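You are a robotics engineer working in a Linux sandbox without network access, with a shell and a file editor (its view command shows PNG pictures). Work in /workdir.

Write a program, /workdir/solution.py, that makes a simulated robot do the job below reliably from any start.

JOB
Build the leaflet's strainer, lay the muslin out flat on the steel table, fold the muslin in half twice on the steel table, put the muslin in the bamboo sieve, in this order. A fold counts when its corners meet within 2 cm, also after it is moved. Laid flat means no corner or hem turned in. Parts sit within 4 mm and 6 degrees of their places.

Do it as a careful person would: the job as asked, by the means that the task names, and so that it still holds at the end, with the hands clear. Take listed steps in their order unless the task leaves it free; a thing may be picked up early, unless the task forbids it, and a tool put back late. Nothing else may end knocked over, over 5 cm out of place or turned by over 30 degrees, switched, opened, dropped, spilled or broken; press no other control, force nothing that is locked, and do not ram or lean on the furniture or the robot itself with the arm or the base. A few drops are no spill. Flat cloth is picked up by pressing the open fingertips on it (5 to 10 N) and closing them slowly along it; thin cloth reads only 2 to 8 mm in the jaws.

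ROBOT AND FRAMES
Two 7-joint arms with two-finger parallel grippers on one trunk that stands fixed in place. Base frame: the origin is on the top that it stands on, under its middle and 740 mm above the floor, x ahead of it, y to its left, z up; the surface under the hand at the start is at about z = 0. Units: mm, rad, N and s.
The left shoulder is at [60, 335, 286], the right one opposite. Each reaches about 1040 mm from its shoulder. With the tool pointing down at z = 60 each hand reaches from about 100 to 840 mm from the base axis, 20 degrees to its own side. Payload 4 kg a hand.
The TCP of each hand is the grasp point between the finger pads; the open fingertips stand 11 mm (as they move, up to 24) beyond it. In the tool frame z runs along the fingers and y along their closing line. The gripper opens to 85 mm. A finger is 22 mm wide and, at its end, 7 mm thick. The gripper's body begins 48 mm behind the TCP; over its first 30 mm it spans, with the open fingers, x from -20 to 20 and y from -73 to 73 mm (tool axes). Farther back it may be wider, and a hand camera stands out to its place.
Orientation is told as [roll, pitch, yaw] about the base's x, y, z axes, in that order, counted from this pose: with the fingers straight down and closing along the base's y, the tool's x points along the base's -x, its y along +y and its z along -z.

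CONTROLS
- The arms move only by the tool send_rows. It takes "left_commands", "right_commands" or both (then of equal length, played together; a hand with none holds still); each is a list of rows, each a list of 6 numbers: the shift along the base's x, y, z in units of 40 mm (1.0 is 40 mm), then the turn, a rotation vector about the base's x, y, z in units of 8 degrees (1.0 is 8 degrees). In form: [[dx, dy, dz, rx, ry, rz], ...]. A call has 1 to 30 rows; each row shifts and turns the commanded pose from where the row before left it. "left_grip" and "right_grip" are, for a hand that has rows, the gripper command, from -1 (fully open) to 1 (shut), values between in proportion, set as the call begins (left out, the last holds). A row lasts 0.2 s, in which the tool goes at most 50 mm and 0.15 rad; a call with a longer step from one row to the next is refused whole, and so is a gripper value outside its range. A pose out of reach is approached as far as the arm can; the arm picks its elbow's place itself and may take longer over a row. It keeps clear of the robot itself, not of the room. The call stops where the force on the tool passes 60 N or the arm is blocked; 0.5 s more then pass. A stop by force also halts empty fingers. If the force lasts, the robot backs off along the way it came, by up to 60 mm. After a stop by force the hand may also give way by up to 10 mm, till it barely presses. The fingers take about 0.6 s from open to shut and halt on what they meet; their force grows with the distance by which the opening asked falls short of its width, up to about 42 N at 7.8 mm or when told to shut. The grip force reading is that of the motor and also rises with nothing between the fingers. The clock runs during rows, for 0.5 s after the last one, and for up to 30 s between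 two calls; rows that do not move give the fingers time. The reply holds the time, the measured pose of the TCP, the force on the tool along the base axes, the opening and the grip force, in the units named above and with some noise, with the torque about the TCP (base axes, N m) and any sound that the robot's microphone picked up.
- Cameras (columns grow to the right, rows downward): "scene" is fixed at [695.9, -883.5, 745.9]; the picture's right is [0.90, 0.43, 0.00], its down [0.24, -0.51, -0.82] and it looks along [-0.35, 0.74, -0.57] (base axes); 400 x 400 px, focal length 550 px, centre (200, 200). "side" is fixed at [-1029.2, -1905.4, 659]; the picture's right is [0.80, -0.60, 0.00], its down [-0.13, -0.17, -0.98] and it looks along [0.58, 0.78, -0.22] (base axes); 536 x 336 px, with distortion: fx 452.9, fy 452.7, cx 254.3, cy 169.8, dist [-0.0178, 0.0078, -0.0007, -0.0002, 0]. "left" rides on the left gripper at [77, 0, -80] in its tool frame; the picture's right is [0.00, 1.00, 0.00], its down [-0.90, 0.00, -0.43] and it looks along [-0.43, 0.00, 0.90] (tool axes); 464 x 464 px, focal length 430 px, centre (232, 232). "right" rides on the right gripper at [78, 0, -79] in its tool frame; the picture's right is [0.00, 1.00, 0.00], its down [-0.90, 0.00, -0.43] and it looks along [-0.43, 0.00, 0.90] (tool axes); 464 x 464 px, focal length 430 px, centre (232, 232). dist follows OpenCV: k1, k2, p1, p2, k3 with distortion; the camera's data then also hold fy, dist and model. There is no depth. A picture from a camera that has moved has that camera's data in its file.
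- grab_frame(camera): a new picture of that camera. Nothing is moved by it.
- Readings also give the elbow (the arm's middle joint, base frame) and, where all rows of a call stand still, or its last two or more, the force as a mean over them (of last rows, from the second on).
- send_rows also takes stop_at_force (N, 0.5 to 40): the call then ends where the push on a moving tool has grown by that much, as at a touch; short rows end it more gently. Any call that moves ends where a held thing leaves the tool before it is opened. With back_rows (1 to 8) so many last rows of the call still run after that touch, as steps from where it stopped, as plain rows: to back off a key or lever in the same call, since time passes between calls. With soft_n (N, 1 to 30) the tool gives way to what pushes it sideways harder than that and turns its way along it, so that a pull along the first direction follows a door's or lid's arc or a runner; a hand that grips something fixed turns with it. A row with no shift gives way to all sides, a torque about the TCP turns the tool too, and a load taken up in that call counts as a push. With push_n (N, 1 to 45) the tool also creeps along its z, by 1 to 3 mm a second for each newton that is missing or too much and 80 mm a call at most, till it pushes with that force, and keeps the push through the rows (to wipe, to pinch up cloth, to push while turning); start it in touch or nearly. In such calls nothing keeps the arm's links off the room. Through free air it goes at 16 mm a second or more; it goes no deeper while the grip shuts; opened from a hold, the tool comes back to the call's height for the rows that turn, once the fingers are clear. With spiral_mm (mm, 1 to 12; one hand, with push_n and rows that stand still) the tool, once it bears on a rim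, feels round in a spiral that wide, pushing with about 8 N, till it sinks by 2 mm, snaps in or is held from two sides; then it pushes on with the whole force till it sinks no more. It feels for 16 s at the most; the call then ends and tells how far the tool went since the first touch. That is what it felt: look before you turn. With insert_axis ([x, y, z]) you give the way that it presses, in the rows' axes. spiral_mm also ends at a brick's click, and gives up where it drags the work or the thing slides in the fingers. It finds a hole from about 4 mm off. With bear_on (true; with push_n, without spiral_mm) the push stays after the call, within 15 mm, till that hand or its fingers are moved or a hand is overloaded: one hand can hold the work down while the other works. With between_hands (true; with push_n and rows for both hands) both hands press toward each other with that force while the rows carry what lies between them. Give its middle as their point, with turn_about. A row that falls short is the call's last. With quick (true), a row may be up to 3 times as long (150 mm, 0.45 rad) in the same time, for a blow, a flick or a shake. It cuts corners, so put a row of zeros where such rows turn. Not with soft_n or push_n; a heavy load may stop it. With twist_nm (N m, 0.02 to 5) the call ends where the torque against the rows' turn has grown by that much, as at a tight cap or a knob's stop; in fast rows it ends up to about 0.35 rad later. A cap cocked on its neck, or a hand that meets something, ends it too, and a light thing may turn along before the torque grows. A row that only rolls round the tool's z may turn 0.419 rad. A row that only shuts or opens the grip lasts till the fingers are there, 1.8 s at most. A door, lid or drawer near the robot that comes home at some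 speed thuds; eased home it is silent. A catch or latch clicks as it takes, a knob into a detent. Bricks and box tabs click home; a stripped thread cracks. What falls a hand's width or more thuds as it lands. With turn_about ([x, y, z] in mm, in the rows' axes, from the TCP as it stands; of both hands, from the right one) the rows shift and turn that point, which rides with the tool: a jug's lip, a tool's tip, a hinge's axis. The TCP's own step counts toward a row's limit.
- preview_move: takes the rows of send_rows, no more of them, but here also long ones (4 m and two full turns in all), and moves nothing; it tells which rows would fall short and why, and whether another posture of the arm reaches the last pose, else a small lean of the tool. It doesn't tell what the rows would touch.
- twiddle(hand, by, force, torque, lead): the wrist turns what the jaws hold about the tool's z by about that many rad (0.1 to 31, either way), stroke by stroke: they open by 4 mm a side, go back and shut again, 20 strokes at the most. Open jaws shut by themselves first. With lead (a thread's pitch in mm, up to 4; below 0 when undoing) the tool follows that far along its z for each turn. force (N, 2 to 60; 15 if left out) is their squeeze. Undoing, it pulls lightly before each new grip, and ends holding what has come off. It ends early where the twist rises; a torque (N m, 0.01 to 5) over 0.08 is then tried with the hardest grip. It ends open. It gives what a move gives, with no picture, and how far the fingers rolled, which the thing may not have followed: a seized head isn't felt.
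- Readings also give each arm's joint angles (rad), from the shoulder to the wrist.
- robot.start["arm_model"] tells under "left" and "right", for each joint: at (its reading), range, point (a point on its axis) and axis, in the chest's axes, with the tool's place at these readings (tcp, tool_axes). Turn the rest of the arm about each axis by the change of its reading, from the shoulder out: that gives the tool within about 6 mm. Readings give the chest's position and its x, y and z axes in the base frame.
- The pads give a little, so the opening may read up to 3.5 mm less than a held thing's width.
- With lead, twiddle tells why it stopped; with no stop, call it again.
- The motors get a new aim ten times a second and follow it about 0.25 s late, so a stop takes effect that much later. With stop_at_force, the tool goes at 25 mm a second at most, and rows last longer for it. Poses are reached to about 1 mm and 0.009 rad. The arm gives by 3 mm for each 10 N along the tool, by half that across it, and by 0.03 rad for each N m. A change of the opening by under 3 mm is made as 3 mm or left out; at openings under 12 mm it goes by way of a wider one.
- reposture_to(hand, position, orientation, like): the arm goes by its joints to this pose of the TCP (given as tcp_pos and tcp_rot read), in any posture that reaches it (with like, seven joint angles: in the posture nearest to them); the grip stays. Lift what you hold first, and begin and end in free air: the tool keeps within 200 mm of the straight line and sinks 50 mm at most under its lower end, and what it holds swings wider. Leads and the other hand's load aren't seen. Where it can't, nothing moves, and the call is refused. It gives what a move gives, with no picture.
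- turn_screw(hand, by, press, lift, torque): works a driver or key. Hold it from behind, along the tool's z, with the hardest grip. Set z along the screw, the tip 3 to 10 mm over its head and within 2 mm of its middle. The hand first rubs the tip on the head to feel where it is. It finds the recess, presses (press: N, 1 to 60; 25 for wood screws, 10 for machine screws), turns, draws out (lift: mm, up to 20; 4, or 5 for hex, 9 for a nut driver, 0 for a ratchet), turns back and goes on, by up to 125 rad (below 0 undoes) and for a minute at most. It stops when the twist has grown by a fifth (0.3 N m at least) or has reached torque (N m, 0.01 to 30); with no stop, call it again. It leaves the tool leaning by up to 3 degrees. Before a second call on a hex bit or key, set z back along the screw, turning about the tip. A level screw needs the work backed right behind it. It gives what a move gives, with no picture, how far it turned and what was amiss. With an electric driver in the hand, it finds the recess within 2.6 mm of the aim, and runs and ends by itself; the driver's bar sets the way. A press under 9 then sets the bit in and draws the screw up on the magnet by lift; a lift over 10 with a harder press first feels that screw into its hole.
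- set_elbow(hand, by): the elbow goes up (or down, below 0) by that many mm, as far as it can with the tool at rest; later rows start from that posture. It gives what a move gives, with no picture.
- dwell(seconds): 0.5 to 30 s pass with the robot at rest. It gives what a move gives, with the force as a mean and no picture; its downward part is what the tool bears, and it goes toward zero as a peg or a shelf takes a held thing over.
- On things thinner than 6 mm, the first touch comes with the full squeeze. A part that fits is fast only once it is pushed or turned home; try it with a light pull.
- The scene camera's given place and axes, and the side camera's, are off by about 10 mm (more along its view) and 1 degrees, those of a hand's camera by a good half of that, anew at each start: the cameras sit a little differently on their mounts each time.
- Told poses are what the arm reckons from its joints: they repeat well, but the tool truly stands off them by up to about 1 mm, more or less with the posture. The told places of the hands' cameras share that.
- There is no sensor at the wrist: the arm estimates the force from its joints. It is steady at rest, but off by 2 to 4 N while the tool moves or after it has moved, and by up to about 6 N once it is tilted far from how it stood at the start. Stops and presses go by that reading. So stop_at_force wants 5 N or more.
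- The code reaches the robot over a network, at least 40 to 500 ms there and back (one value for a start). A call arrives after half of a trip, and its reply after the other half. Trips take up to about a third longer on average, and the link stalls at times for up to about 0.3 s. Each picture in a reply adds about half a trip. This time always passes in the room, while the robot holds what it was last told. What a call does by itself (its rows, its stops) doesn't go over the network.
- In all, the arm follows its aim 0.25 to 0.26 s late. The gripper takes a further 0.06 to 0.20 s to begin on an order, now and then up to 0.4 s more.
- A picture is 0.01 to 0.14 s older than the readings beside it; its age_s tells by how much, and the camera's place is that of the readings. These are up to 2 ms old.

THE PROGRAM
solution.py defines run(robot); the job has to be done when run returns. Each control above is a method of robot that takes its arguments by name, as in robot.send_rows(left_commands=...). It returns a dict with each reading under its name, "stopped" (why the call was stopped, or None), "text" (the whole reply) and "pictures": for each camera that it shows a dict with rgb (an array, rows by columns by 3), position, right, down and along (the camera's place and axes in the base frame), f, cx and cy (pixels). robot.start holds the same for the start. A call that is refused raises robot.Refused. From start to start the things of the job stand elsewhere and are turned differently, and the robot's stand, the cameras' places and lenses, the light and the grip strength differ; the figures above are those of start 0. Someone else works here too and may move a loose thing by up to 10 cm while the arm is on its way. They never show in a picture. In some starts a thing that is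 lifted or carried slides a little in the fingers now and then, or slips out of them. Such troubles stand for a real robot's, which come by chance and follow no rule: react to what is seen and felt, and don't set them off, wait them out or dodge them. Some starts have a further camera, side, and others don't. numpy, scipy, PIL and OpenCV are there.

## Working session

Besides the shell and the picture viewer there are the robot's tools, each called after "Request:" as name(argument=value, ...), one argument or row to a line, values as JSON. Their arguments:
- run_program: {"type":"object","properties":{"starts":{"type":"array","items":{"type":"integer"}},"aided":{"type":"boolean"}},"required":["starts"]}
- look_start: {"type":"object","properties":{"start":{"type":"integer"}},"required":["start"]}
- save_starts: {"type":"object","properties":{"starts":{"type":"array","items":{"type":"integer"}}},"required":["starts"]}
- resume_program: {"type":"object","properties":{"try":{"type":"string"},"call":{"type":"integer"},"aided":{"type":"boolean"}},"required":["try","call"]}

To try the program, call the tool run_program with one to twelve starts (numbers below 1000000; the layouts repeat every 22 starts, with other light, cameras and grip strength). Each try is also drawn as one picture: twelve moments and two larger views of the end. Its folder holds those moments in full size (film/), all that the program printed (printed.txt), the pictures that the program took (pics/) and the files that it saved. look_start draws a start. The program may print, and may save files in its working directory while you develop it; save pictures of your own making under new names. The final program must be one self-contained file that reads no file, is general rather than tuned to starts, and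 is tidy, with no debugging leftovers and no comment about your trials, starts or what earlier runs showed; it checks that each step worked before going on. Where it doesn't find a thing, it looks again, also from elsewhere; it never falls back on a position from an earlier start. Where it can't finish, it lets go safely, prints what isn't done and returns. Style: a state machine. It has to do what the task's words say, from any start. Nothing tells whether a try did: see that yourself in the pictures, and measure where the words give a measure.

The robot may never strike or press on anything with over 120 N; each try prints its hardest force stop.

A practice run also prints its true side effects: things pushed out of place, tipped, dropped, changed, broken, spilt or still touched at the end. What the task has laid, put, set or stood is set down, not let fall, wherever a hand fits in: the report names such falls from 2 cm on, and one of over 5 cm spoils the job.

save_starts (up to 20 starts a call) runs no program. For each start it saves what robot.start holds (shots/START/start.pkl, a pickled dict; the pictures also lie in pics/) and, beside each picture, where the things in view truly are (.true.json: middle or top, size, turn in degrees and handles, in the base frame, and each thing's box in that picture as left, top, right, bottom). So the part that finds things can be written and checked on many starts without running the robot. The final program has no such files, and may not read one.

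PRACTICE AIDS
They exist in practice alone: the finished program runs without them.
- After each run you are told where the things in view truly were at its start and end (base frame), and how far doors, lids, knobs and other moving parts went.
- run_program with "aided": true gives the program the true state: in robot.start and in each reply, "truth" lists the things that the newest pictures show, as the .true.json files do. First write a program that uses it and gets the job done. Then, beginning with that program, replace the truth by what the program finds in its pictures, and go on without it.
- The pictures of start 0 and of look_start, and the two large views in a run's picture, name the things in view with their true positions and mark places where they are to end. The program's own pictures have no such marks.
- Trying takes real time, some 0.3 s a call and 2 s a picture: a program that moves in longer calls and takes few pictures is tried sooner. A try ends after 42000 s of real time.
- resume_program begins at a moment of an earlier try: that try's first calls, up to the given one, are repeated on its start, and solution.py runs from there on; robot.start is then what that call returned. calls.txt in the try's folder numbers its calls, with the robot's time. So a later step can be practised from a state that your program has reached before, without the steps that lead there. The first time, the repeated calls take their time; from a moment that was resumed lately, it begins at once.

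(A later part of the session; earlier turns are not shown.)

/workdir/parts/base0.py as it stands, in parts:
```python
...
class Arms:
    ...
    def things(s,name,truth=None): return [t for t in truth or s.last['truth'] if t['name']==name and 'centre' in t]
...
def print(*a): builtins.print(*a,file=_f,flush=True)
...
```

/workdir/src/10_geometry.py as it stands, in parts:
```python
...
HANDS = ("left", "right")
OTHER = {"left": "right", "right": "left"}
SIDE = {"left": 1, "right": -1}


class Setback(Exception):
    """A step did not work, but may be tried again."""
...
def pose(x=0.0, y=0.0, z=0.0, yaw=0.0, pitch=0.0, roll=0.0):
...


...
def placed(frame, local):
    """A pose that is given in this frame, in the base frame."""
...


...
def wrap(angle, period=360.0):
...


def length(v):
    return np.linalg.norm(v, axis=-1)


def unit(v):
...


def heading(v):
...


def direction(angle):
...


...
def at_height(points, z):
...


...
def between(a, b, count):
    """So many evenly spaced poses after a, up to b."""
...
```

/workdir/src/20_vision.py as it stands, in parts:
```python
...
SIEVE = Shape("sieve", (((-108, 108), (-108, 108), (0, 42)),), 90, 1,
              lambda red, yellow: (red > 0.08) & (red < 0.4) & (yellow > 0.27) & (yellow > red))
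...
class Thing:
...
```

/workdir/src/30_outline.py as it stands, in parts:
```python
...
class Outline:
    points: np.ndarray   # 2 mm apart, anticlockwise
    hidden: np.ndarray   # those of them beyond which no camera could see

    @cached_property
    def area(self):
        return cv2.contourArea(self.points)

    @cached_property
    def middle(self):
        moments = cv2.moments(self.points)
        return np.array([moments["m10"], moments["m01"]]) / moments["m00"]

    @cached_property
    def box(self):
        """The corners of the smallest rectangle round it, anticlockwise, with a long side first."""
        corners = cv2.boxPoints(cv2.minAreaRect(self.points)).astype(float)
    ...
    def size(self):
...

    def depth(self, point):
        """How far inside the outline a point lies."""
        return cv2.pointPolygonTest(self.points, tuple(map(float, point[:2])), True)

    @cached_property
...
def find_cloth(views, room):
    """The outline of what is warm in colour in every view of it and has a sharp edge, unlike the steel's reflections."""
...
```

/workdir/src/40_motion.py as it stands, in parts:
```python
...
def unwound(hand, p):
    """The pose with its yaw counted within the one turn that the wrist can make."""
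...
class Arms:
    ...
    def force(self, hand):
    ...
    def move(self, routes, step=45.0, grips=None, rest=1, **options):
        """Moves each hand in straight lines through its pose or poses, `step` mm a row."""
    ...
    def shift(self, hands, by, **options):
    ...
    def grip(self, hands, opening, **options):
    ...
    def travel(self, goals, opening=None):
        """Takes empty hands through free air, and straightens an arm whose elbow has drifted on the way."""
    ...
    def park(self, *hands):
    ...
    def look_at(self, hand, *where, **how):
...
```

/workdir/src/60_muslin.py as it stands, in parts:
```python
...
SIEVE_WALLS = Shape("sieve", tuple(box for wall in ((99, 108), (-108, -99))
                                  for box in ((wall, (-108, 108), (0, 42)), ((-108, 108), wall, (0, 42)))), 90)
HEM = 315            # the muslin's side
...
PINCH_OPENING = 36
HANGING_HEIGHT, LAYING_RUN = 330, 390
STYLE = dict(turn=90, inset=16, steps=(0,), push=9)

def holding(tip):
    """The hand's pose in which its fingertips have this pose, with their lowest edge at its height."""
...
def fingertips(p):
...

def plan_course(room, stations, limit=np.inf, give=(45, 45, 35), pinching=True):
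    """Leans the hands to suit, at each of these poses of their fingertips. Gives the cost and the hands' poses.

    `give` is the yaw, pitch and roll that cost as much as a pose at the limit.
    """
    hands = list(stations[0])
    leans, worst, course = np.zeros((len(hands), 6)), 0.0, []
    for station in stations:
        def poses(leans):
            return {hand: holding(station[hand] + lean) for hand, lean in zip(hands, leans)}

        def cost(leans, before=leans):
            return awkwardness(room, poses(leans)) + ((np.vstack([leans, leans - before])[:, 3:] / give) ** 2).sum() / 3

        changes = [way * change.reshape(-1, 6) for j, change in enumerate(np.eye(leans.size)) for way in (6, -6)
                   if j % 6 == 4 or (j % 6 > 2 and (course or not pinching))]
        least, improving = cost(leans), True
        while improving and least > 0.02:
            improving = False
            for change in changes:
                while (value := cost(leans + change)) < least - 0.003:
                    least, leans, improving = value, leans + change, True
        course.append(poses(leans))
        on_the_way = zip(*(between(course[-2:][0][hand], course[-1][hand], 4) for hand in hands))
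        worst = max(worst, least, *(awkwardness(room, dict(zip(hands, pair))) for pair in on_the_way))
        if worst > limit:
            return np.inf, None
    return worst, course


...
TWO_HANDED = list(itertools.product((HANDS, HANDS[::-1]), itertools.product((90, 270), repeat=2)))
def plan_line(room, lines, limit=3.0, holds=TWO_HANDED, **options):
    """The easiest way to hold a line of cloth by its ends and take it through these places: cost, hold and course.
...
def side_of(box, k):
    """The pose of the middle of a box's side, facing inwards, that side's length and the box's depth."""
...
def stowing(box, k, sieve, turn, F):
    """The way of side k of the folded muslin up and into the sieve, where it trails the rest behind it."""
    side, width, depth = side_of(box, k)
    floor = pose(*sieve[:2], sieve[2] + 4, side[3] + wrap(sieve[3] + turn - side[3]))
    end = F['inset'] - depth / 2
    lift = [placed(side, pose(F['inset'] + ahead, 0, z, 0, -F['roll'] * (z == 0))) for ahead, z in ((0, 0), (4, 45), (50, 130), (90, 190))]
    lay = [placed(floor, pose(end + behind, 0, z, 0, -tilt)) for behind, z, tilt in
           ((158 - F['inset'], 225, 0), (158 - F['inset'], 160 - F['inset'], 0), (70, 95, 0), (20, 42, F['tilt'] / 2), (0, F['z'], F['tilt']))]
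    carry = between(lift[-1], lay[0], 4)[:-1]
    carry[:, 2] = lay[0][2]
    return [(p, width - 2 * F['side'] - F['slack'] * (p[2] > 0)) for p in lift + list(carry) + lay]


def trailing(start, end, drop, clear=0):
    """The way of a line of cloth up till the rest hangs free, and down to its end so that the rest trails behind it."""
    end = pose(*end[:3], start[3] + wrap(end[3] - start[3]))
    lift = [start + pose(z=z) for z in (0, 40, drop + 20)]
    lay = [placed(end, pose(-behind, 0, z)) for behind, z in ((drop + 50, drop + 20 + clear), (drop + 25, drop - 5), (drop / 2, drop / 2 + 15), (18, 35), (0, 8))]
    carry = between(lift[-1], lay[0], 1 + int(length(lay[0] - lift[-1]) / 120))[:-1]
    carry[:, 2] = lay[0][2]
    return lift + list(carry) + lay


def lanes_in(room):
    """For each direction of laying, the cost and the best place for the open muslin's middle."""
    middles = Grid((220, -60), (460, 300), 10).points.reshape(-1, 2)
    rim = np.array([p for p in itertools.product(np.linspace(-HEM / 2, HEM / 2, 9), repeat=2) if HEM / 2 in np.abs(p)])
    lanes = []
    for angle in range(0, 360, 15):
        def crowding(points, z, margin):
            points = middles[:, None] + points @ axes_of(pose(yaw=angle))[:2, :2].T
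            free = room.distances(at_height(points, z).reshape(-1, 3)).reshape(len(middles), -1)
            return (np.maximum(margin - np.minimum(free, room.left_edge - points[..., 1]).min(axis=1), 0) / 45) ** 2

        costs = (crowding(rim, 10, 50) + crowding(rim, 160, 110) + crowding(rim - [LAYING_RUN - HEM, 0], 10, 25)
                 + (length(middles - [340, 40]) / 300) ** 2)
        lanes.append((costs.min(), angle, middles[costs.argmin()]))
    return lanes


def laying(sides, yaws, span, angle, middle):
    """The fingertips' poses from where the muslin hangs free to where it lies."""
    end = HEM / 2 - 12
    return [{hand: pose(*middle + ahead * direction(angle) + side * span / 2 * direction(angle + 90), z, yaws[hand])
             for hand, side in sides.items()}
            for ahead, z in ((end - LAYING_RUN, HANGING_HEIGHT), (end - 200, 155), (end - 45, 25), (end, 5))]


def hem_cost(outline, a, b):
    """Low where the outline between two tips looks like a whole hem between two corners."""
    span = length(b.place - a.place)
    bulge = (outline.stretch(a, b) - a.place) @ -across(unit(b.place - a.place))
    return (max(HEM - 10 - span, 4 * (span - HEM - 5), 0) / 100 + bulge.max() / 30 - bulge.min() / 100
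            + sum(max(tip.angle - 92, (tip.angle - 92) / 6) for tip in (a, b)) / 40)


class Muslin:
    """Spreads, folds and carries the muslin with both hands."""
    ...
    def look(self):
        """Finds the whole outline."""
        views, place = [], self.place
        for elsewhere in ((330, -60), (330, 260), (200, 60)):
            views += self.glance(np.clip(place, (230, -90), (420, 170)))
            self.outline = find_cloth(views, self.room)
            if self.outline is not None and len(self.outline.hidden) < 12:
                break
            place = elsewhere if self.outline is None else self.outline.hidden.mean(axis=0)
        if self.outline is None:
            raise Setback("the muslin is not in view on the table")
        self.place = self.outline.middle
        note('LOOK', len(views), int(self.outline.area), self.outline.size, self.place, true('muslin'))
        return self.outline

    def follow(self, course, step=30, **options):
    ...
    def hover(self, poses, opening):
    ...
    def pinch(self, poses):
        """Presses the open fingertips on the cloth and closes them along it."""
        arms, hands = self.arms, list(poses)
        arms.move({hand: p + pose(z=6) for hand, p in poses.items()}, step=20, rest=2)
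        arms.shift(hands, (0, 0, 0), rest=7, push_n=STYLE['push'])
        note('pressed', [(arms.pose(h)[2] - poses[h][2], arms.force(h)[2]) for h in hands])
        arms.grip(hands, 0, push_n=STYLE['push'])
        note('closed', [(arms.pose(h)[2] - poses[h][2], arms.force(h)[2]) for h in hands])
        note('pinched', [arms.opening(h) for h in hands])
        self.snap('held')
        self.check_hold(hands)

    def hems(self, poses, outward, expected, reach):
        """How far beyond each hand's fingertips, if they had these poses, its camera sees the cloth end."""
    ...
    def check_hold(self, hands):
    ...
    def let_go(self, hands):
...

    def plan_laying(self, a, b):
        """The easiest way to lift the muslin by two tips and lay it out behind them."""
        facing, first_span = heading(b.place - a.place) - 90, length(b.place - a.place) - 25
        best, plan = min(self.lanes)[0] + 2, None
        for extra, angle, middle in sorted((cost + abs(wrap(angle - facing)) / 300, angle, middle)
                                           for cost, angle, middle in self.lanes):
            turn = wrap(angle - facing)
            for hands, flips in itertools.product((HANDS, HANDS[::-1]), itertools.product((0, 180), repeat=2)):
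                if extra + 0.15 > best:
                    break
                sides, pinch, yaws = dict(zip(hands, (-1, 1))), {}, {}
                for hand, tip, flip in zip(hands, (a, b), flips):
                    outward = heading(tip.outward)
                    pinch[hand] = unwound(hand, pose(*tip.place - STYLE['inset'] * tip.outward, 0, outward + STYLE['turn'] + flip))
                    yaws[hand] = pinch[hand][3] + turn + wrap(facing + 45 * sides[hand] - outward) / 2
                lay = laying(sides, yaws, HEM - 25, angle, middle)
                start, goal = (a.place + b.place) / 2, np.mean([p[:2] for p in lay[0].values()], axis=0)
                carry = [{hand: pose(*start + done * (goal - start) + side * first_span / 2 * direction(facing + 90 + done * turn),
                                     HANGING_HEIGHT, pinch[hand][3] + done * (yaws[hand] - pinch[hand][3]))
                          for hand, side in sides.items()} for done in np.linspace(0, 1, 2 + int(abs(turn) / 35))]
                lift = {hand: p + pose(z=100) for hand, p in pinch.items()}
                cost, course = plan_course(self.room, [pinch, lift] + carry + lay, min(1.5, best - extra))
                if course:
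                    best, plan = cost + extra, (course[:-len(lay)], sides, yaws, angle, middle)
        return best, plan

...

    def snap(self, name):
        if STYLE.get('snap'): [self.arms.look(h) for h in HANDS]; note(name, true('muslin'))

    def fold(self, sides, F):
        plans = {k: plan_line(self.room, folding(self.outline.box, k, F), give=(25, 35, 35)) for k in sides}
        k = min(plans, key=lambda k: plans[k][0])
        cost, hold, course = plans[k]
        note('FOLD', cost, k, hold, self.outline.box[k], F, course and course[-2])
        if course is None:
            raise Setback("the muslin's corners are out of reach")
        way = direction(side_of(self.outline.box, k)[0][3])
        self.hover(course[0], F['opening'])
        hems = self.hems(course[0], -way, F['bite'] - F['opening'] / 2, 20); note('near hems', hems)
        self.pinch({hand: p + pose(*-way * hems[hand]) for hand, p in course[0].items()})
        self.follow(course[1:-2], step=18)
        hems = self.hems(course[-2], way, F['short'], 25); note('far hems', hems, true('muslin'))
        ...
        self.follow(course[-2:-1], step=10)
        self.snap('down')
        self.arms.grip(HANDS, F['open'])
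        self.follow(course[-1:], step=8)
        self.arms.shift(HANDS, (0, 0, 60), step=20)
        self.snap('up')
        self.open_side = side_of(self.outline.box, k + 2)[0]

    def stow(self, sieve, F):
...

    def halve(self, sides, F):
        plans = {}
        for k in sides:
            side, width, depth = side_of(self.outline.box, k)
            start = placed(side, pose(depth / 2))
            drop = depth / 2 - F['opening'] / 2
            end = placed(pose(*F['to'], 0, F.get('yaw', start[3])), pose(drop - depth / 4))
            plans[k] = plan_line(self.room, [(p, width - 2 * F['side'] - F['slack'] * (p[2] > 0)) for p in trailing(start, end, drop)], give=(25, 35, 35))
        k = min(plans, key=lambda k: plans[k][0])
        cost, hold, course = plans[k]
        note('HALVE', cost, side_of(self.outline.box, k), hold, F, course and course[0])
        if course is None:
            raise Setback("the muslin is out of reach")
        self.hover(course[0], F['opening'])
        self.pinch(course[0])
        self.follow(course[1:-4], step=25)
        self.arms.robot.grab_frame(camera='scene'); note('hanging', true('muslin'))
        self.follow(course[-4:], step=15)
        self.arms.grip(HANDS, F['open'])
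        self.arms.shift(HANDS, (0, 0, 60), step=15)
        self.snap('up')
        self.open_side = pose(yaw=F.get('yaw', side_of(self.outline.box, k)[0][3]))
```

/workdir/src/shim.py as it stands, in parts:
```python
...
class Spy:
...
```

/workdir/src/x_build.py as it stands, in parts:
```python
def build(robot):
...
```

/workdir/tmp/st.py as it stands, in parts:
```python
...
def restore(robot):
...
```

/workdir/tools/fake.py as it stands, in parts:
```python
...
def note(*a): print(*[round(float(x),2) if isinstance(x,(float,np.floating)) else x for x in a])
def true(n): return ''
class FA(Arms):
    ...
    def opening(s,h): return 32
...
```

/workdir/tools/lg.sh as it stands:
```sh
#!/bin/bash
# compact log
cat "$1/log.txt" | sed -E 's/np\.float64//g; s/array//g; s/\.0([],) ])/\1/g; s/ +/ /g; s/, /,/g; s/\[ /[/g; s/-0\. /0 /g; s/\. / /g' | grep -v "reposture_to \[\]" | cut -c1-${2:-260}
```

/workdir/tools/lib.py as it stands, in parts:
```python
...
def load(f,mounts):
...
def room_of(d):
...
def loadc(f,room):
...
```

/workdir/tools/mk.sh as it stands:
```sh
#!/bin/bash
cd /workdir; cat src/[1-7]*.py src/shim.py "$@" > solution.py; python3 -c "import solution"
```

```bash
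cd /workdir && python3 -c "
import json,glob
f=glob.glob('shots/14/pics/*scene*.true.json')[0]
d=json.load(open(f))
for t in (d if isinstance(d,list) else d.get('things',d)):
    if 'muslin' in str(t)[:80]: print(t)
"; cat tools/pk.py tools/lib.py tools/fake.py
```

```text
{'name': 'muslin', 'centre': [296.0, -33.0, 15.0], 'corners': [[178.0, -17.0, 9.0], [232.0, -128.0, 1.0], [411.0, -34.0, 1.0], [356.0, 41.0, 22.0]], 'top_z': 60.0, 'own_corners': [[411.0, -34.0, 1.0], [353.0, 38.0, 2.0], [229.0, -60.0, 5.0], [232.0, -128.0, 1.0]], 'lies_open': 0.23, 'box': [170, 214, 233, 280]}
import sys,pickle,cv2,numpy as np,glob,os
sys.path.insert(0,'tools')
from mont import mont
cols=int(sys.argv[1]); sc=float(sys.argv[2]); names=sys.argv[3:]
ims=[]
for n in names:
    r=pickle.load(open(n,'rb'))
    cam,p=list(r['pictures'].items())[0]
    im=cv2.resize(p['rgb'],None,fx=sc,fy=sc,interpolation=cv2.INTER_CUBIC if sc>1 else cv2.INTER_AREA)
    for t in r.get('truth') or []:
        for i,c in enumerate(t.get('own_corners',[])):
            d=np.array(c)-p['position']; z=d@p['along']
            if z>0: cv2.circle(im,(int(sc*(p['cx']+p['f']*(d@p['right'])/z)),int(sc*(p['cy']+p['f']*(d@p['down'])/z))),4,[(255,0,0),(0,200,0),(0,0,255),(255,0,255)][i],1)
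    if cam in('left','right'): im=im[::-1,::-1]
    ims.append(im)
mont(ims,cols,'tmp/v.png',[n.split('/')[-2][-7:]+' '+os.path.basename(n)[:-4] for n in names])
import glob,pickle,sys,time
sys.path.insert(0,'/workdir/tools')
from mont import mont
for f in sorted(glob.glob('/workdir/src/[1-8]*.py')): exec(compile(open(f).read(),f,'exec'))
np.set_printoptions(precision=1,suppress=True,linewidth=200)
def load(f,mounts):
    r=pickle.load(open(f,'rb')); h,p=list(r['pictures'].items())[0]; a=r['arms']
    v=View(p,h,mounts[h],r.get('casts',{}).get(h)); rr=np.degrees(a[h+'_tcp_rot']); q=pose(*a[h+'_tcp_pos'],*rr[::-1])
    for b in finger_boxes(a[h+'_gripper_width']): v.hide(to_base(q,box_corners(b)))
    v.truth=r.get('truth'); v.arms=a
    return v
def draw(v,things,sc=1):
    im=cv2.resize(v.rgb.astype(np.uint8),None,fx=sc,fy=sc,interpolation=cv2.INTER_CUBIC)
    m=cv2.resize(v.clear,im.shape[1::-1])==0; im[m]=im[m]//2+np.array([0,60,0],np.uint8)
    for t in things:
        P,_=outline_points(t,v)
        for p in v.project(to_base(t.pose,P)): cv2.circle(im,tuple(int(x) for x in np.clip((p+.5)*sc,-1e4,1e4)),0 if sc<1.5 else 1,(0,255,0),-1)
    return im
def loadp(f):
    r=pickle.load(open(f,'rb')); return load(f,r['mounts'])
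def tr(v,name): return [t for t in v.truth if name in t['name'] and 'centre' in t]
def room_of(d):
    st=pickle.load(open(d+'/state.pk','rb')); room=Room(); room.wall,room.right_edge,room.left_edge=st['table']
    room.things=[Thing(s,np.array(st[s.name])) for s in (LEAFLET,PAN,SIEVE)]; return room
def loadc(f,room):
    v=loadp(f); a=v.arms; o=OTHER[v.hand]; q=pose(*a[o+'_tcp_pos'],*np.degrees(a[o+'_tcp_rot'])[::-1])
    for *c,r in hand_balls(q,a[o+'_gripper_width']): v.hide(c+box_corners([(-r,r)]*3)@v.told_axes.T)
    return v
def ortho(views,o,c=None,half=260,cell=1.6):
    c=np.round(o.middle if c is None else c); G=Grid(tuple(c-half),tuple(c+half),cell)
    ms=[(sample(v.balanced,v.project(at_height(G.points,2))),v.from_above(v.warmth,G,2)[1]) for v in views]
    im=ms[0][0]*0.5
    for a,s in ms[::-1]: im[s]=a[s]
    im=np.clip(im,0,255).astype(np.uint8); P=lambda p:tuple(np.round(G.pixel(p)).astype(int).tolist())
    if o is not None:
        for p in o.points[::2]: cv2.circle(im,P(p),0,(0,255,0),-1)
        for p in o.hidden: cv2.circle(im,P(p),1,(255,128,0),-1)
        for t in o.tips: cv2.line(im,P(t.place),P(t.place+t.outward*(170-t.angle)/3),(255,255,0),1)
    for t in tr(views[0],'muslin') if views[0].truth else []:
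        for i,q in enumerate(t.get('own_corners',[])): cv2.circle(im,P(q),4,[(255,0,0),(0,200,0),(0,0,255),(255,0,255)][i],1)
    return im[::-1,::-1].copy()
exec(open('/workdir/tools/lib.py').read())
def note(*a): print(*[round(float(x),2) if isinstance(x,(float,np.floating)) else x for x in a])
def true(n): return ''
class FA(Arms):
    def __init__(s,room): s.room=room; s.P=dict(PARKED); s.log=[]
    def pose(s,h): return s.P[h].copy()
    def opening(s,h): return 32
    def travel(s,goals,opening=None,**k):
        t=time.time()
        try: r=s.route(goals,opening,**k); s.n=max(len(x) for x in r.values())
        except Setback: s.n=-1
        s.log.append((s.n,round(time.time()-t,1))); s.P.update({h:p.copy() for h,p in goals.items()})
    def look_from(s,v): s.travel(v,85); return []
def true_room(s):
    import json
    T={}
    for f in glob.glob(f'/workdir/shots/{s}/pics/*.true.json'):
        for t in json.load(open(f))['things']:
            if 'centre' in t: T.setdefault(t['name'],{})[tuple(t['centre'])]=t
    T={k:list(v.values()) for k,v in T.items()}
    pan=T['blue syrup pan'][0]['centre']; L=T['strainer leaflet'][0]; yaw=wrap(L['yaw']+90)
    room=Room(); room.wall,room.right_edge,room.left_edge=pan[0]+390,pan[1]-135,pan[1]+765
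    room.things=[Thing(LEAFLET,pose(*np.array(L['centre'][:2])-96*direction(yaw),0,yaw,26)),Thing(PAN,pose(*pan[:2])),Thing(SIEVE_WALLS,pose(*pan[:2],83))]
    return room,T
```

```bash
cd /workdir && python3 - <<'E'
import json,glob,numpy as np,itertools
for s in range(0,26):
    for f in glob.glob(f'shots/{s}/pics/*scene*.true.json'):
        for t in json.load(open(f))['things']:
            if t['name']=='muslin':
                c=np.array(t['own_corners']); print(s,[int(np.linalg.norm(a-b)) for a,b in itertools.combinations(c,2)],c[:,2],t['top_z'],t['lies_open'])
E
python3 tools/pk.py 4 0.9 runs/025_start14/p0{02,09,10,18,19,27,28,36}.pkl
```

```text
0 [89, 193, 221, 156, 208, 65] [1. 2. 1. 1.] 55.0 0.24
1 [90, 219, 149, 159, 164, 152] [1. 2. 1. 1.] 69.0 0.2
2 [102, 187, 158, 143, 186, 118] [1. 1. 2. 2.] 58.0 0.23
3 [102, 217, 151, 180, 191, 140] [1. 1. 1. 1.] 51.0 0.23
4 [88, 213, 209, 158, 195, 99] [1. 1. 1. 1.] 53.0 0.26
5 [88, 209, 195, 152, 179, 94] [3. 1. 1. 1.] 52.0 0.25
6 [94, 186, 157, 182, 181, 53] [1. 2. 1. 1.] 46.0 0.23
7 [90, 206, 246, 160, 248, 132] [1. 2. 1. 1.] 44.0 0.3
8 [90, 169, 207, 138, 206, 81] [1. 1. 4. 1.] 66.0 0.24
9 [98, 209, 190, 155, 198, 121] [1. 2. 4. 1.] 57.0 0.21
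10 [100, 192, 172, 187, 207, 76] [1. 2. 1. 1.] 56.0 0.24
11 [89, 181, 172, 160, 186, 70] [4. 1. 1. 3.] 62.0 0.24
12 [94, 200, 189, 185, 223, 104] [2. 2. 1. 1.] 56.0 0.27
13 [89, 159, 171, 134, 185, 78] [ 4.  1. 12.  1.] 65.0 0.23
14 [92, 183, 202, 158, 205, 68] [1. 2. 5. 1.] 60.0 0.23
15 [102, 181, 206, 170, 232, 84] [1. 1. 1. 1.] 59.0 0.26
16 [88, 187, 210, 146, 201, 80] [3. 2. 1. 1.] 65.0 0.23
17 [90, 215, 161, 165, 188, 157] [6. 1. 1. 1.] 51.0 0.25
18 [75, 197, 161, 167, 180, 113] [3. 1. 1. 1.] 59.0 0.23
19 [104, 187, 181, 143, 200, 112] [1. 1. 7. 1.] 47.0 0.28
20 [135, 140, 179, 179, 257, 90] [12. 10. 29.  1.] 52.0 0.24
21 [91, 210, 200, 157, 187, 89] [1. 2. 1. 1.] 53.0 0.25
22 [89, 193, 221, 156, 208, 65] [1. 2. 1. 1.] 55.0 0.24
23 [90, 219, 149, 159, 164, 152] [1. 2. 1. 1.] 69.0 0.2
24 [102, 187, 158, 143, 186, 118] [1. 1. 2. 2.] 58.0 0.23
25 [102, 217, 151, 180, 191, 140] [1. 1. 1. 1.] 51.0 0.23
```

View /workdir/tmp/v.png

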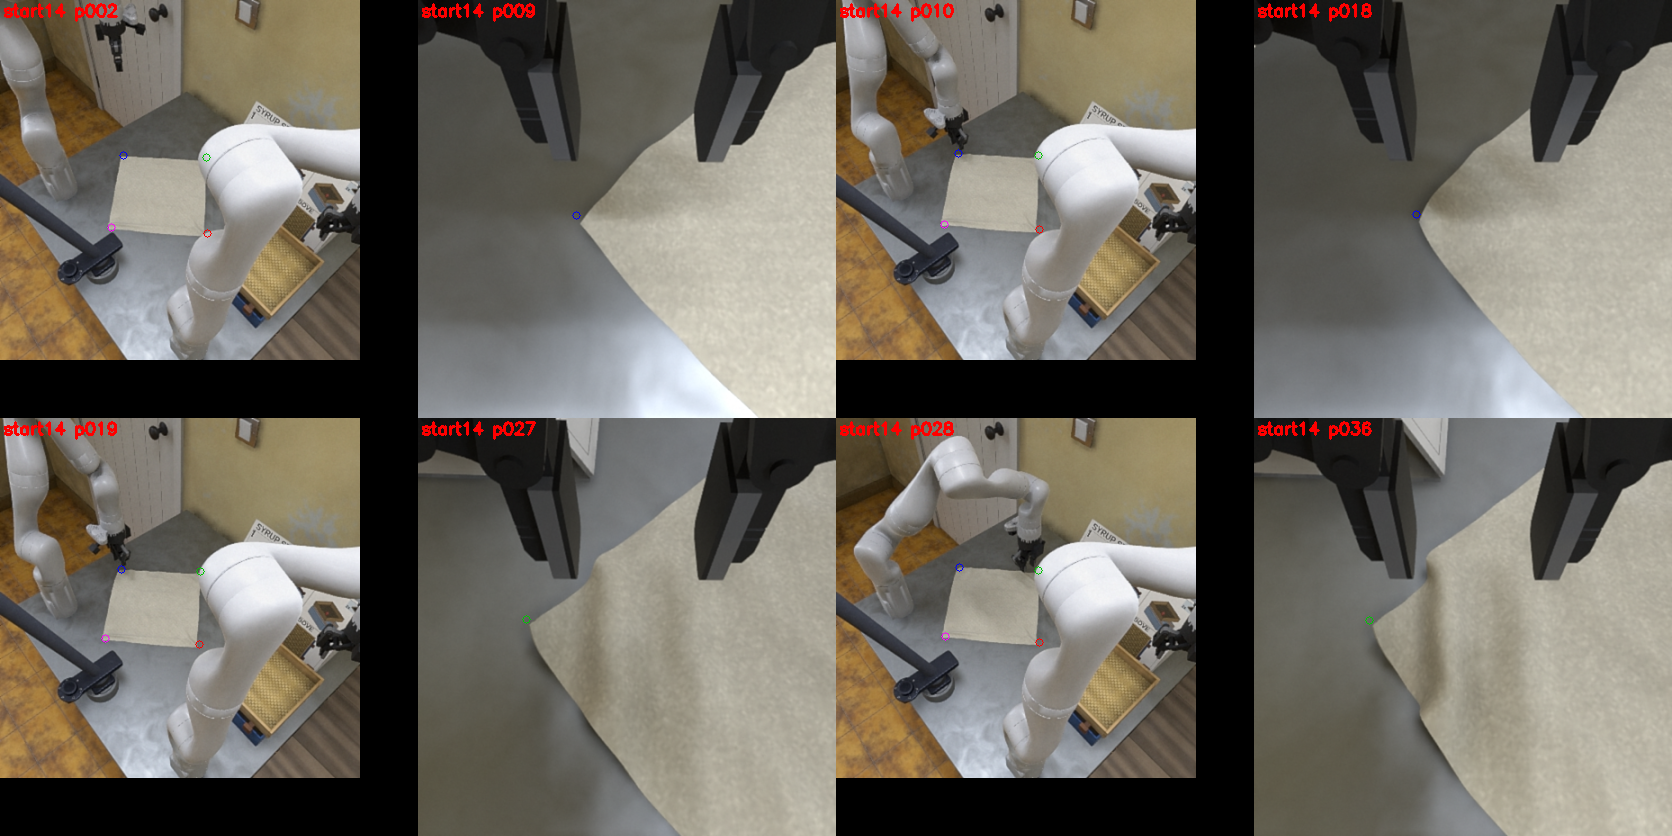

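```bash
cd /workdir && cat > tmp/r.py <<'E'
def C(): return np.array([t for t in Spy.truth if t['name']=='muslin'][0]['own_corners'])
def run(robot):
  try:
    room,arms,S=restore(Spy(robot))
    sieve=room.things[2]; room.things[2]=Thing(SIEVE_WALLS,sieve.pose)
    M=Muslin(arms,room); h='left'
    arms.robot.grab_frame(camera='scene'); note(true('muslin'))
    for secs in (1,30,90):
        c=C(); u=unit((c[1]-c[3])[:2]); tip=c[3][:2]+u*422
        p=holding(unwound(h,pose(*tip,0,heading(u)+270)))
        arms.travel({h:p+pose(z=70)},0)
        arms.move({h:[p+pose(*-u*30,z=25),p+pose(*-u*15,z=10),p+pose(z=4)]},step=10)
        arms.shift([h],(0,0,0),push_n=6,bear_on=True)
        for k in range(max(1,secs//30)): arms.readings=arms.robot.dwell(seconds=min(secs,30))
        arms.look(h); note('pressed',secs,arms.force(h),true('muslin'))
        arms.shift([h],(0,0,70),step=20,rest=5); arms.look(h); note('after',true('muslin'))
  except Exception as e: note(traceback.format_exc()); print('EXC',e)
E
tools/mk.sh tmp/st.py tmp/r.py
```

```text
(no output)
```

Request:
resume_program(
  try="016_start14",
  call=167,
  aided=true,
)

```text
start 14: the program ran to its end; ended at 522 s after 24 calls; force stops 0; side effects: none; picture: runs/026_start14/film.png
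truly, at the start (base frame, mm): sieve batten middle [436.0, 286.0, 13.0], turned -112.0 degrees; sieve batten middle [594.0, 298.0, 13.0], turned 58.0 degrees; bamboo sieve middle [229.0, 214.0, 21.0], turned -89.0 degrees; muslin middle [296.0, -33.0, 15.0], its own corners [[411.0, -34.0, 1.0], [353.0, 38.0, 2.0], [229.0, -60.0, 5.0], [232.0, -128.0, 1.0]], 23% lying open; steel table top [320.0, -4.0, 0.0], turned 90.0 degrees; bamboo sieve top [229.0, 214.0, 4.0], turned 91.0 degrees; strainer leaflet middle [590.0, -178.0, 133.0], turned -91.0 degrees; blue syrup pan middle [340.0, -320.0, 38.0], turned 0.0 degrees; light switch rocker middle [735.0, 200.0, 453.0], turned to 7.0 degrees (shut -7.0, open 7.0)
truly, at the end (base frame, mm): sieve batten middle [340.0, -375.0, 79.0], turned -180.0 degrees; sieve batten middle [341.0, -265.0, 79.0], turned 0.0 degrees; bamboo sieve middle [339.0, -319.0, 104.0], turned -90.0 degrees; muslin middle [301.0, 101.0, 1.0], its own corners [[305.0, -122.0, 10.0], [514.0, 104.0, 15.0], [297.0, 324.0, 1.0], [88.0, 97.0, 2.0]], 97% lying open; steel table top [320.0, -4.0, 0.0], turned 90.0 degrees; bamboo sieve top [339.0, -319.0, 87.0], turned -180.0 degrees; strainer leaflet middle [590.0, -178.0, 133.0], turned -91.0 degrees; light switch rocker middle [735.0, 200.0, 453.0], turned to 7.0 degrees (shut -7.0, open 7.0)
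truly, parts that move: light switch rocker turns from -7 (shut) to 7 (open) degrees: 7 at the start, 7 to 7 on the way, 7 at the end
```

```bash
cd /workdir && d=$(ls -d runs/* | tail -1); tools/lg.sh $d; python3 tools/pk.py 3 0.9 $(ls $d/p*.pkl | tail -6)
```

```text
[1 t0 r3] [([[305,-122,10],[512,104,17],[297,324,1],[88,97,2]],17,0.97,[307,308,308,309,424,446])]
[5 t381 r20] ! dwell []
[6 t381 r20] pressed 1 [-1 0.6 6 ] [([[305,-122,10],[521,103,1],[297,324,1],[88,97,2]],10,0.97,[308,309,312,315,433,446])]
[8 t384 r26] after [([[305,-122,10],[514,104,15],[297,324,1],[88,97,2]],15,0.97,[308,308,309,309,426,446])]
[12 t420 r151] ! dwell []
[13 t420 r152] pressed 30 [-0.5 -0.1 5.3] [([[305,-122,10],[521,103,0],[297,324,1],[88,97,2]],10,0.97,[308,309,312,315,433,446])]
[15 t422 r157] after [([[305,-122,10],[514,104,15],[297,324,1],[88,97,2]],15,0.97,[308,308,309,309,426,446])]
[19 t458 r274] ! dwell []
[20 t489 r371] ! dwell []
[21 t519 r466] ! dwell []
[22 t519 r467] pressed 90 [-1.7 -0.1 6.2] [([[305,-122,10],[521,103,1],[297,324,1],[88,97,2]],10,0.97,[308,309,312,315,433,446])]
[24 t522 r472] after [([[305,-122,10],[514,104,15],[297,324,1],[88,97,2]],15,0.97,[308,308,309,309,426,446])]
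```

```bash
cd /workdir && cp src/60_muslin.py tmp/60_old2.py && python3 - <<'E'
s=open('src/60_muslin.py').read()
a=s.index('def trailing('); b=s.index('def lanes_in(')
s=s[:a]+'''def trailing(start, end, drop, tilt=0):
    """The way of a line of cloth up till the rest hangs free, and its way down so that the rest trails behind it."""
    end = pose(*end[:3], start[3] + wrap(end[3] - start[3]))
    down = [placed(end, pose(-behind, 0, z, 0, lean * tilt)) for behind, z, lean in
            ((drop + LAYING_DRAG, drop + 30, 0), (0.5 * drop + 45, 0.5 * drop, 0), (40, 28, 1), (0, 6, 1))]
    up = [start + pose(z=z) for z in (0, 60, down[0][2])]
    return up + list(between(up[-1], down[0], 1 + int(abs(end[3] - start[3]) / 35))), down


'''+s[b:]
s=s.replace("HANGING_HEIGHT, LAYING_RUN = 330, 390","LAYING_DRAG = 80")
s=s.replace("rim - [LAYING_RUN - HEM, 0]","rim - [LAYING_DRAG, 0]")
a=s.index('def laying('); b=s.index('def hem_cost(')
s=s[:a]+s[b:]
a=s.index('    def plan_laying('); b=s.index('    def snap(')
s=s[:a]+'''    def plan_laying(self, a, b, flipped):
        """The easiest way to lift the muslin at two places and lay it out behind them."""
        start, span = pose(*(a + b) / 2, 0, heading(b - a) - 90 + 180 * flipped), length(b - a)
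        holds = [hold for hold in TWO_HANDED if plan_line(self.room, [(start, span)], 1.5, [hold])[2]]
        best, plan = min(self.lanes)[0] + 2, None
        for extra, angle, middle in sorted((cost + abs(wrap(angle - start[3])) / 300, angle, middle)
                                           for cost, angle, middle in self.lanes):
            if extra + 0.25 > best:
                break
            up, down = trailing(start, placed(pose(*middle, 0, angle), pose(HEM / 2 - 25)), HEM - 15, STYLE['lay_tilt'])
            lines = [(start, span)] + [(p, min(span, HEM - 50)) for p in up[1:]] + [(p, HEM - 30) for p in down]
            cost, hold, course = plan_line(self.room, lines, min(1.5, best - extra), holds)
            if course:
                best, plan = cost + extra, (hold, course[:len(up)], down, middle)
        return best, plan

    def stretch(self):
        """Draws the hands apart till the cloth between them is taut. Gives how far apart they are then."""
        arms = self.arms
        left, right = (fingertips(arms.pose(hand)) for hand in HANDS)
        way = unit(left - right) * (HEM + 30 - length(left - right)) / 2
        stopped = arms.move({hand: arms.pose(hand) + pose(*SIDE[hand] * way) for hand in HANDS}, step=3, stop_at_force=7)
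        left, right = (fingertips(arms.pose(hand)) for hand in HANDS)
        note('stretch', stopped, length(left - right), [arms.opening(h) for h in HANDS])
        self.check_hold(HANDS)
        return length(left - right) - 8

    def spread(self, flipped):
        """Lifts the muslin by the two tips likeliest to be the ends of a hem, stretches it and lays it out."""
        outline = self.outline
        pairs = [(hem_cost(outline, a, b), a, b) for a, b in itertools.permutations(outline.tips, 2)
                 if length(a.place - b.place) > 130]
        for c, a, b in sorted(pairs, key=lambda pair: pair[0]):
            cost, plan = self.plan_laying(a.place - STYLE['inset'] * a.outward, b.place - STYLE['inset'] * b.outward, flipped)
            note('PAIR', c, a.place, a.angle, b.place, b.angle, 'flip', flipped, 'cost', cost, plan and (plan[0], plan[2][-1]))
            if plan:
                break
        else:
            raise Setback("no two tips of the muslin are within reach")
        hold, course, down, self.place = plan
        self.hover(course[0], PINCH_OPENING)
        self.pinch(course[0])
        self.follow(course[1:], step=40)
        span = self.stretch()
        self.arms.robot.grab_frame(camera='scene'); note('hanging', true('muslin'))
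        down.append(down[-1] + pose(*35 * direction(down[-1][3])))
        course = plan_line(self.room, [(p, span) for p in down], np.inf, [hold], pinching=False)[2]
        self.follow(course[:-1])
        self.wipe_off(course[-1])

    def wipe_off(self, poses):
        """Opens the fingers and draws them over the ridge that they have pinched up."""
        self.arms.grip(poses, STYLE['open'])
        self.follow([poses], step=8)
        if STYLE['pat']:
            self.arms.shift(poses, (0, 0, 0), rest=3, push_n=6)
        self.arms.shift(poses, (0, 0, 60), step=20)

    def lay_down(self):
        """Sets down whatever the hands still hold of the muslin, trailing it across the free part of the table."""
        arms = self.arms
        holders = [hand for hand in HANDS if 0.4 < arms.opening(hand) < 12 and arms.pose(hand)[2] > 45]
        if len(holders) == 2:
            height = min(arms.pose(hand)[2] for hand in HANDS) - 40
            arms.shift(HANDS, (0, 0, -height), step=30)
        elif holders:
            hand = holders[0]
            arms.grip([OTHER[hand]], PINCH_OPENING)
            arms.shift([OTHER[hand]], (0, 0, 50))
            arms.park(OTHER[hand])
            middle = min(self.lanes)[2]
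            now = arms.pose(hand)
            way = unit(middle - now[:2])
            arms.move({hand: [pose(*middle - 60 * way, now[2], now[3]), pose(*middle + 120 * way, 35, now[3])]}, step=30)
        self.let_go(HANDS)

    def smooth(self, corner, dent):
        """Holds the cloth down with one hand, and strokes it out over this corner with the other."""
        arms, best, plan = self.arms, 1.5, None
        outward = unit(corner - self.outline.box.mean(axis=0))
        run = 2 * dent + 45
        for (stroker, holder), flip, yaw, back in itertools.product((HANDS, HANDS[::-1]), (90, 270), (180, 120, 240), (170, 250)):
            hold = unwound(holder, pose(*corner - min(run + back, 390) * outward, 0, yaw))
            first = unwound(stroker, pose(*corner - run * outward, 0, heading(outward) + flip))
            cost, course = plan_course(self.room, [{holder: hold, stroker: first + pose(*ahead * outward)} for ahead in (0, run + 10)],
                                       best, give=(45, 20, 20), pinching=False)
            if course:
                best, plan = cost - 0.05, (stroker, holder, course)
        if plan is None:
            raise Setback("a corner of the muslin is out of reach")
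        stroker, holder, (first, last) = plan
        arms.travel({hand: p + pose(z=60) for hand, p in first.items()}, 0)
        arms.move({hand: p + pose(z=4) for hand, p in first.items()}, step=20)
        arms.shift(HANDS, (0, 0, 0), rest=4, push_n=7)
        note('stroke', best, stroker, dent, arms.pose(stroker) - first[stroker], first[stroker], last[stroker], arms.force(stroker), arms.force(holder))
        raised = pose(z=arms.pose(stroker)[2] - first[stroker][2] + STYLE['stroke'])
        arms.move({stroker: [first[stroker] + raised, last[stroker] + raised]}, step=10)
        arms.shift(HANDS, (0, 0, 60), step=30)
        arms.look(stroker); note('stroked', true('muslin'))

'''+s[b:]
a=s.index("        self.snap('down')\n        self.arms.grip(HANDS, F['open'])\n        self.follow(course[-1:], step=8)"); b=s.index("        self.snap('up')\n        self.open_side = side_of")
s=s[:a]+"        self.wipe_off(course[-1])\n"+s[b:]
s=s.replace("pose(*-way * hems[hand])","pose(*-way * (hems[hand] or 0))")
a=s.index('    def halve(')
s=s[:a]+'''    def halve(self, sides, F):
        plans = {}
        for k in sides:
            side, width, depth = side_of(self.outline.box, k)
            start = placed(side, pose(depth / 2 - F['shift']))
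            drop = depth / 2 - F['opening'] / 2 + 15
            end = placed(pose(*min(self.lanes)[2], 0, start[3]), pose(60))
            up, down = trailing(start, end, drop, F['tilt'])
            down.append(down[-1] + pose(*F['sweep'] * direction(start[3]), F['rise']))
            plans[k] = plan_line(self.room, [(p + pose(z=4 * (p[2] > 0)), width - 2 * F['side'] - F['slack'] * (p[2] > 0)) for p in up + down[1:]], give=(25, 35, 35))
        k = min(plans, key=lambda k: plans[k][0])
        cost, hold, course = plans[k]
        note('HALVE', cost, side_of(self.outline.box, k), hold, F, course and course[0])
        if course is None:
            raise Setback("the muslin is out of reach")
        self.hover(course[0], F['opening'])
        self.pinch(course[0])
        self.follow(course[1:-4], step=25)
        self.arms.robot.grab_frame(camera='scene'); note('hanging', true('muslin'))
        self.follow(course[-4:-1], step=15)
        self.wipe_off(course[-1])
        self.snap('up')
        self.open_side = side_of(self.outline.box, k)[0]
'''
s=s.replace("STYLE = dict(turn=90, inset=16, steps=(0,), push=9)","STYLE = dict(inset=18, push=9, lay_tilt=15, open=24, pat=1, stroke=2.5)")
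s=s.replace("""        note('pressed', [(arms.pose(h)[2] - poses[h][2], arms.force(h)[2]) for h in hands])
""","").replace("""        note('closed', [(arms.pose(h)[2] - poses[h][2], arms.force(h)[2]) for h in hands])
""","").replace("        self.snap('held')\n","")
s=s.replace("note('LOOK', len(views), int(self.outline.area), self.outline.size, self.place, true('muslin'))","note('LOOK', len(views), round(self.outline.area / HEM ** 2, 2), self.outline.size, self.outline.dents, self.place, true('muslin'))")
open('src/60_muslin.py','w').write(s)
s=open('src/30_outline.py').read()
s=s.replace('''    def depth(self, point):
        """How far inside the outline a point lies."""
        return cv2.pointPolygonTest(self.points, tuple(map(float, point[:2])), True)
''','''    @cached_property
    def dents(self):
        """How far the outline stays from each corner of its box."""
        return length(self.box[:, None] - self.points).min(axis=1)
''')
open('src/30_outline.py','w').write(s)
E
cat > tmp/r_full.py <<'E'
def run(robot):
  try:
    rng=np.random.default_rng(int(abs(sum(robot.start['left_tcp_pos']))*10+robot.start['pictures']['left']['rgb'].sum()%1000))
    room,arms,S=build(Spy(robot))
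    sieve=S.parts[SIEVE][0]; room.things=[S.leaflet,S.pan,Thing(SIEVE_WALLS,sieve.pose)]
    M=Muslin(arms,room); last=None; flat=False; STYLE['snap']=1
    for it in range(9):
        try:
            o=M.look()
            if o.size.min()>300 and o.dents.max()<13 and o.area>0.935*HEM**2: flat=True; break
            near=o.size.min()>285 and o.area>0.8*HEM**2 and 13<=o.dents.max()<75
            if near and (last is None or o.dents.sum()<last-8):
                last=o.dents.sum()
                for k in np.argsort(-o.dents):
                    if o.dents[k]>11: M.smooth(o.box[k],o.dents[k])
            else:
                M.spread(last is not None); last=None
        except Setback as e:
            note('SETBACK',e); M.lay_down()
    note('FLAT',flat,it); print('FLAT',flat,it)
    if not flat: return
    M.fold(range(4),dict(side=14,bite=28,opening=34,roll=2,short=28,z=7,tilt=25,sweep=35,rise=0,arc=0.37,slack=2)); M.look()
    if rng.random()<0.5: M.fold((1,3),dict(side=17,bite=30,opening=36,roll=3,short=32,z=10,tilt=25,sweep=37,rise=0,arc=0.37,slack=2))
    else: M.halve((1,3),dict(side=17,opening=50,slack=2,shift=5,tilt=15,sweep=30,rise=0))
    M.look()
    M.stow(sieve,dict(by=180,side=20,inset=10,opening=40,roll=4,z=8,tilt=0,slack=3,open=26,limit=4))
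    arms.park('left'); arms.look_at('right',at_height(sieve.pose,90),370,[270],[0]); note('END',true('muslin')); arms.park(*HANDS)
  except Exception as e: note(traceback.format_exc()); print('EXC',e)
E
sed -i "s/    end = F\['inset'\] - depth \/ 2/    end = F['inset'] - depth \/ 2 + 15/" src/60_muslin.py
tools/mk.sh src/x_build.py tmp/r_full.py
cat > tmp/t.py <<'E'
exec(open('/workdir/tools/fake.py').read())
import re
for d in sorted(glob.glob('runs/013_*')):
    room=room_of(d); room.things[2]=Thing(SIEVE_WALLS,room.things[2].pose)
    M=Muslin(FA(room),room)
    ns=[int(re.match(r'\[(\d+)',l)[1]) for l in open(d+'/log.txt') if ' LOOK ' in l][:2]
    for n in ns:
        o=find_cloth([loadc(f'{d}/p{k:03d}.pkl',room) for k in (n-1,n)],room)
        pairs=sorted([(hem_cost(o,a,b),a,b) for a,b in itertools.permutations(o.tips,2) if length(a.place-b.place)>130],key=lambda p:p[0])
        for c,a,b in pairs[:3]:
            t=time.time(); cost,plan=M.plan_laying(a.place-18*a.outward,b.place-18*b.outward,False)
            note(d[-7:],n,c,length(a.place-b.place),cost,plan and plan[0],plan and plan[2][-1],time.time()-t)
            if plan: break
E
python3 tmp/t.py
```

```text
_start0 110 2.14 234.25 0.58 (('right', 'left'), (270, 90)) [320.  -72.5   6.  -90.   15.    0. ] 3.9
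_start0 126 1.58 264.72 0.74 (('left', 'right'), (270, 90)) [320.  -72.5   6.  -90.   15.    0. ] 4.28
_start1 174 2.42 146.57 2.55 (('left', 'right'), (270, 90)) [280.  -72.5   6.  -90.   15.    0. ] 1.27
_start1 199 0.75 290.19 3.96 None None 0.18
_start1 199 1.42 224.31 3.96 None None 0.11
_start1 199 1.67 298.09 3.96 None None 0.14
start10 116 1.67 167.86 2.61 None None 0.19
start10 116 2.1 138.24 2.61 None None 0.23
start10 116 2.7 201.71 0.91 (('right', 'left'), (90, 270)) [ 300.   192.5    6.  -270.    15.     0. ] 1.81
start10 136 0.61 303.71 1.27 (('left', 'right'), (90, 270)) [442.5  60.    6.   -0.   15.    0. ] 1.43
start11 111 1.84 166.65 1.04 (('left', 'right'), (270, 270)) [452.5  60.    6.   -0.   15.    0. ] 8.83
start11 129 1.78 219.47 0.49 (('left', 'right'), (270, 270)) [320.  -72.5   6.  -90.   15.    0. ] 1.13
start14 111 1.7 199.77 0.8 (('left', 'right'), (270, 90)) [403.7  36.3   6.  -45.   15.   -0. ] 2.71
start14 127 0.13 302.84 0.73 (('left', 'right'), (270, 90)) [403.7  36.3   6.  -45.   15.    0. ] 2.89
start16 176 1.62 201.27 0.48 (('left', 'right'), (270, 90)) [320.  -72.5   6.  -90.   15.    0. ] 1.72
start16 193 1.63 222.54 0.78 (('left', 'right'), (270, 270)) [474.7  63.7   6.  -30.   15.    0. ] 2.75
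start17 111 1.63 156.35 2.36 None None 0.11
start17 111 1.81 191.52 0.83 (('right', 'left'), (270, 90)) [ 300.   192.5    6.  -270.    15.     0. ] 3.09
start17 130 0.35 307.71 0.94 (('left', 'right'), (270, 90)) [403.7  46.3   6.  -45.   15.    0. ] 4.47
start20 116 1.61 170.71 3.35 (('left', 'right'), (270, 270)) [270.  -72.5   6.  -90.   15.    0. ] 1.36
start20 134 0.88 237.79 3.23 (('left', 'right'), (270, 270)) [270.  -72.5   6.  -90.   15.    0. ] 1.03
_start3 131 2.0 191.15 0.95 (('left', 'right'), (90, 270)) [300.  152.5   6.   90.   15.    0. ] 1.09
_start3 150 0.46 300.8 0.98 (('right', 'left'), (270, 270)) [ 300.  -112.5    6.   -90.    15.     0. ] 1.01
_start9 112 1.78 190.54 0.47 (('left', 'right'), (270, 90)) [320.  -72.5   6.  -90.   15.    0. ] 1.14
_start9 131 0.42 269.2 0.63 (('left', 'right'), (270, 90)) [320.  -72.5   6.  -90.   15.    0. ] 3.18
```

```bash
cd /workdir && python3 - <<'E'
s=open('src/60_muslin.py').read()
s=s.replace("give=(45, 45, 35), pinching=True):","give=(45, 45, 35), free=(YAW, PITCH, ROLL)):")
s=s.replace("that cost as much as a pose at the limit.\n","that cost as much as a pose at the limit. At the first pose, only\n    the `free` angles change.\n")
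s=s.replace("if j % 6 == 4 or (j % 6 > 2 and (course or not pinching))]","if j % 6 in ((YAW, PITCH, ROLL) if course else free)]")
s=s.replace("[(start, span)], 1.5, [hold])","[(start, span)], 1.5, [hold], free=(YAW, PITCH))").replace("min(1.5, best - extra), holds)","min(1.5, best - extra), holds, free=(YAW, PITCH))")
s=s.replace(", pinching=False","").replace("give=(25, 35, 35)","give=(25, 35, 35), free=(PITCH,)")
open('src/60_muslin.py','w').write(s)
s=open('src/10_geometry.py').read()
s=s.replace('SIDE = {"left": 1, "right": -1}\n','SIDE = {"left": 1, "right": -1}\nYAW, PITCH, ROLL = 3, 4, 5\n')
open('src/10_geometry.py','w').write(s)
E
python3 tmp/t.py; tools/mk.sh src/x_build.py tmp/r_full.py
```

```text
_start0 110 2.14 234.25 0.58 (('right', 'left'), (270, 90)) [320.  -72.5   6.  -90.   15.    0. ] 3.74
_start0 126 1.58 264.72 0.74 (('left', 'right'), (270, 90)) [320.  -72.5   6.  -90.   15.    0. ] 4.11
_start1 174 2.42 146.57 3.15 (('right', 'left'), (90, 90)) [280.  -72.5   6.  -90.   15.    0. ] 7.42
_start1 199 0.75 290.19 3.96 None None 0.2
_start1 199 1.42 224.31 3.96 None None 0.18
_start1 199 1.67 298.09 3.96 None None 0.23
start10 116 1.67 167.86 2.04 (('left', 'right'), (90, 90)) [300.  -72.5   6.  -90.   15.    0. ] 3.17
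start10 136 0.61 303.71 1.27 (('left', 'right'), (90, 270)) [442.5  60.    6.   -0.   15.    0. ] 1.4
start11 111 1.84 166.65 0.75 (('left', 'right'), (270, 270)) [320.  -72.5   6.  -90.   15.    0. ] 4.61
start11 129 1.78 219.47 0.49 (('left', 'right'), (270, 270)) [320.  -72.5   6.  -90.   15.    0. ] 1.25
start14 111 1.7 199.77 0.78 (('left', 'right'), (270, 90)) [403.7  36.3   6.  -45.   15.   -0. ] 2.29
start14 127 0.13 302.84 0.73 (('left', 'right'), (270, 90)) [403.7  36.3   6.  -45.   15.    0. ] 2.91
start16 176 1.62 201.27 0.48 (('left', 'right'), (270, 90)) [320.  -72.5   6.  -90.   15.    0. ] 1.91
start16 193 1.63 222.54 0.52 (('right', 'left'), (270, 270)) [320.  -72.5   6.  -90.   15.    0. ] 1.76
start17 111 1.63 156.35 2.36 None None 0.3
start17 111 1.81 191.52 0.83 (('right', 'left'), (270, 90)) [ 300.   192.5    6.  -270.    15.     0. ] 2.78
start17 130 0.35 307.71 0.94 (('left', 'right'), (90, 90)) [403.7  46.3   6.  -45.   15.    0. ] 5.49
start20 116 1.61 170.71 3.38 (('left', 'right'), (270, 270)) [270.  -72.5   6.  -90.   15.    0. ] 2.11
start20 134 0.88 237.79 3.23 (('left', 'right'), (270, 270)) [270.  -72.5   6.  -90.   15.    0. ] 1.6
_start3 131 2.0 191.15 0.93 (('right', 'left'), (270, 90)) [300.  152.5   6.   90.   15.    0. ] 1.23
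_start3 150 0.46 300.8 0.98 (('right', 'left'), (270, 270)) [ 300.  -112.5    6.   -90.    15.     0. ] 1.31
_start9 112 1.78 190.54 0.47 (('left', 'right'), (270, 90)) [320.  -72.5   6.  -90.   15.    0. ] 1.75
_start9 131 0.42 269.2 0.63 (('left', 'right'), (270, 90)) [320.  -72.5   6.  -90.   15.    0. ] 3.03
```

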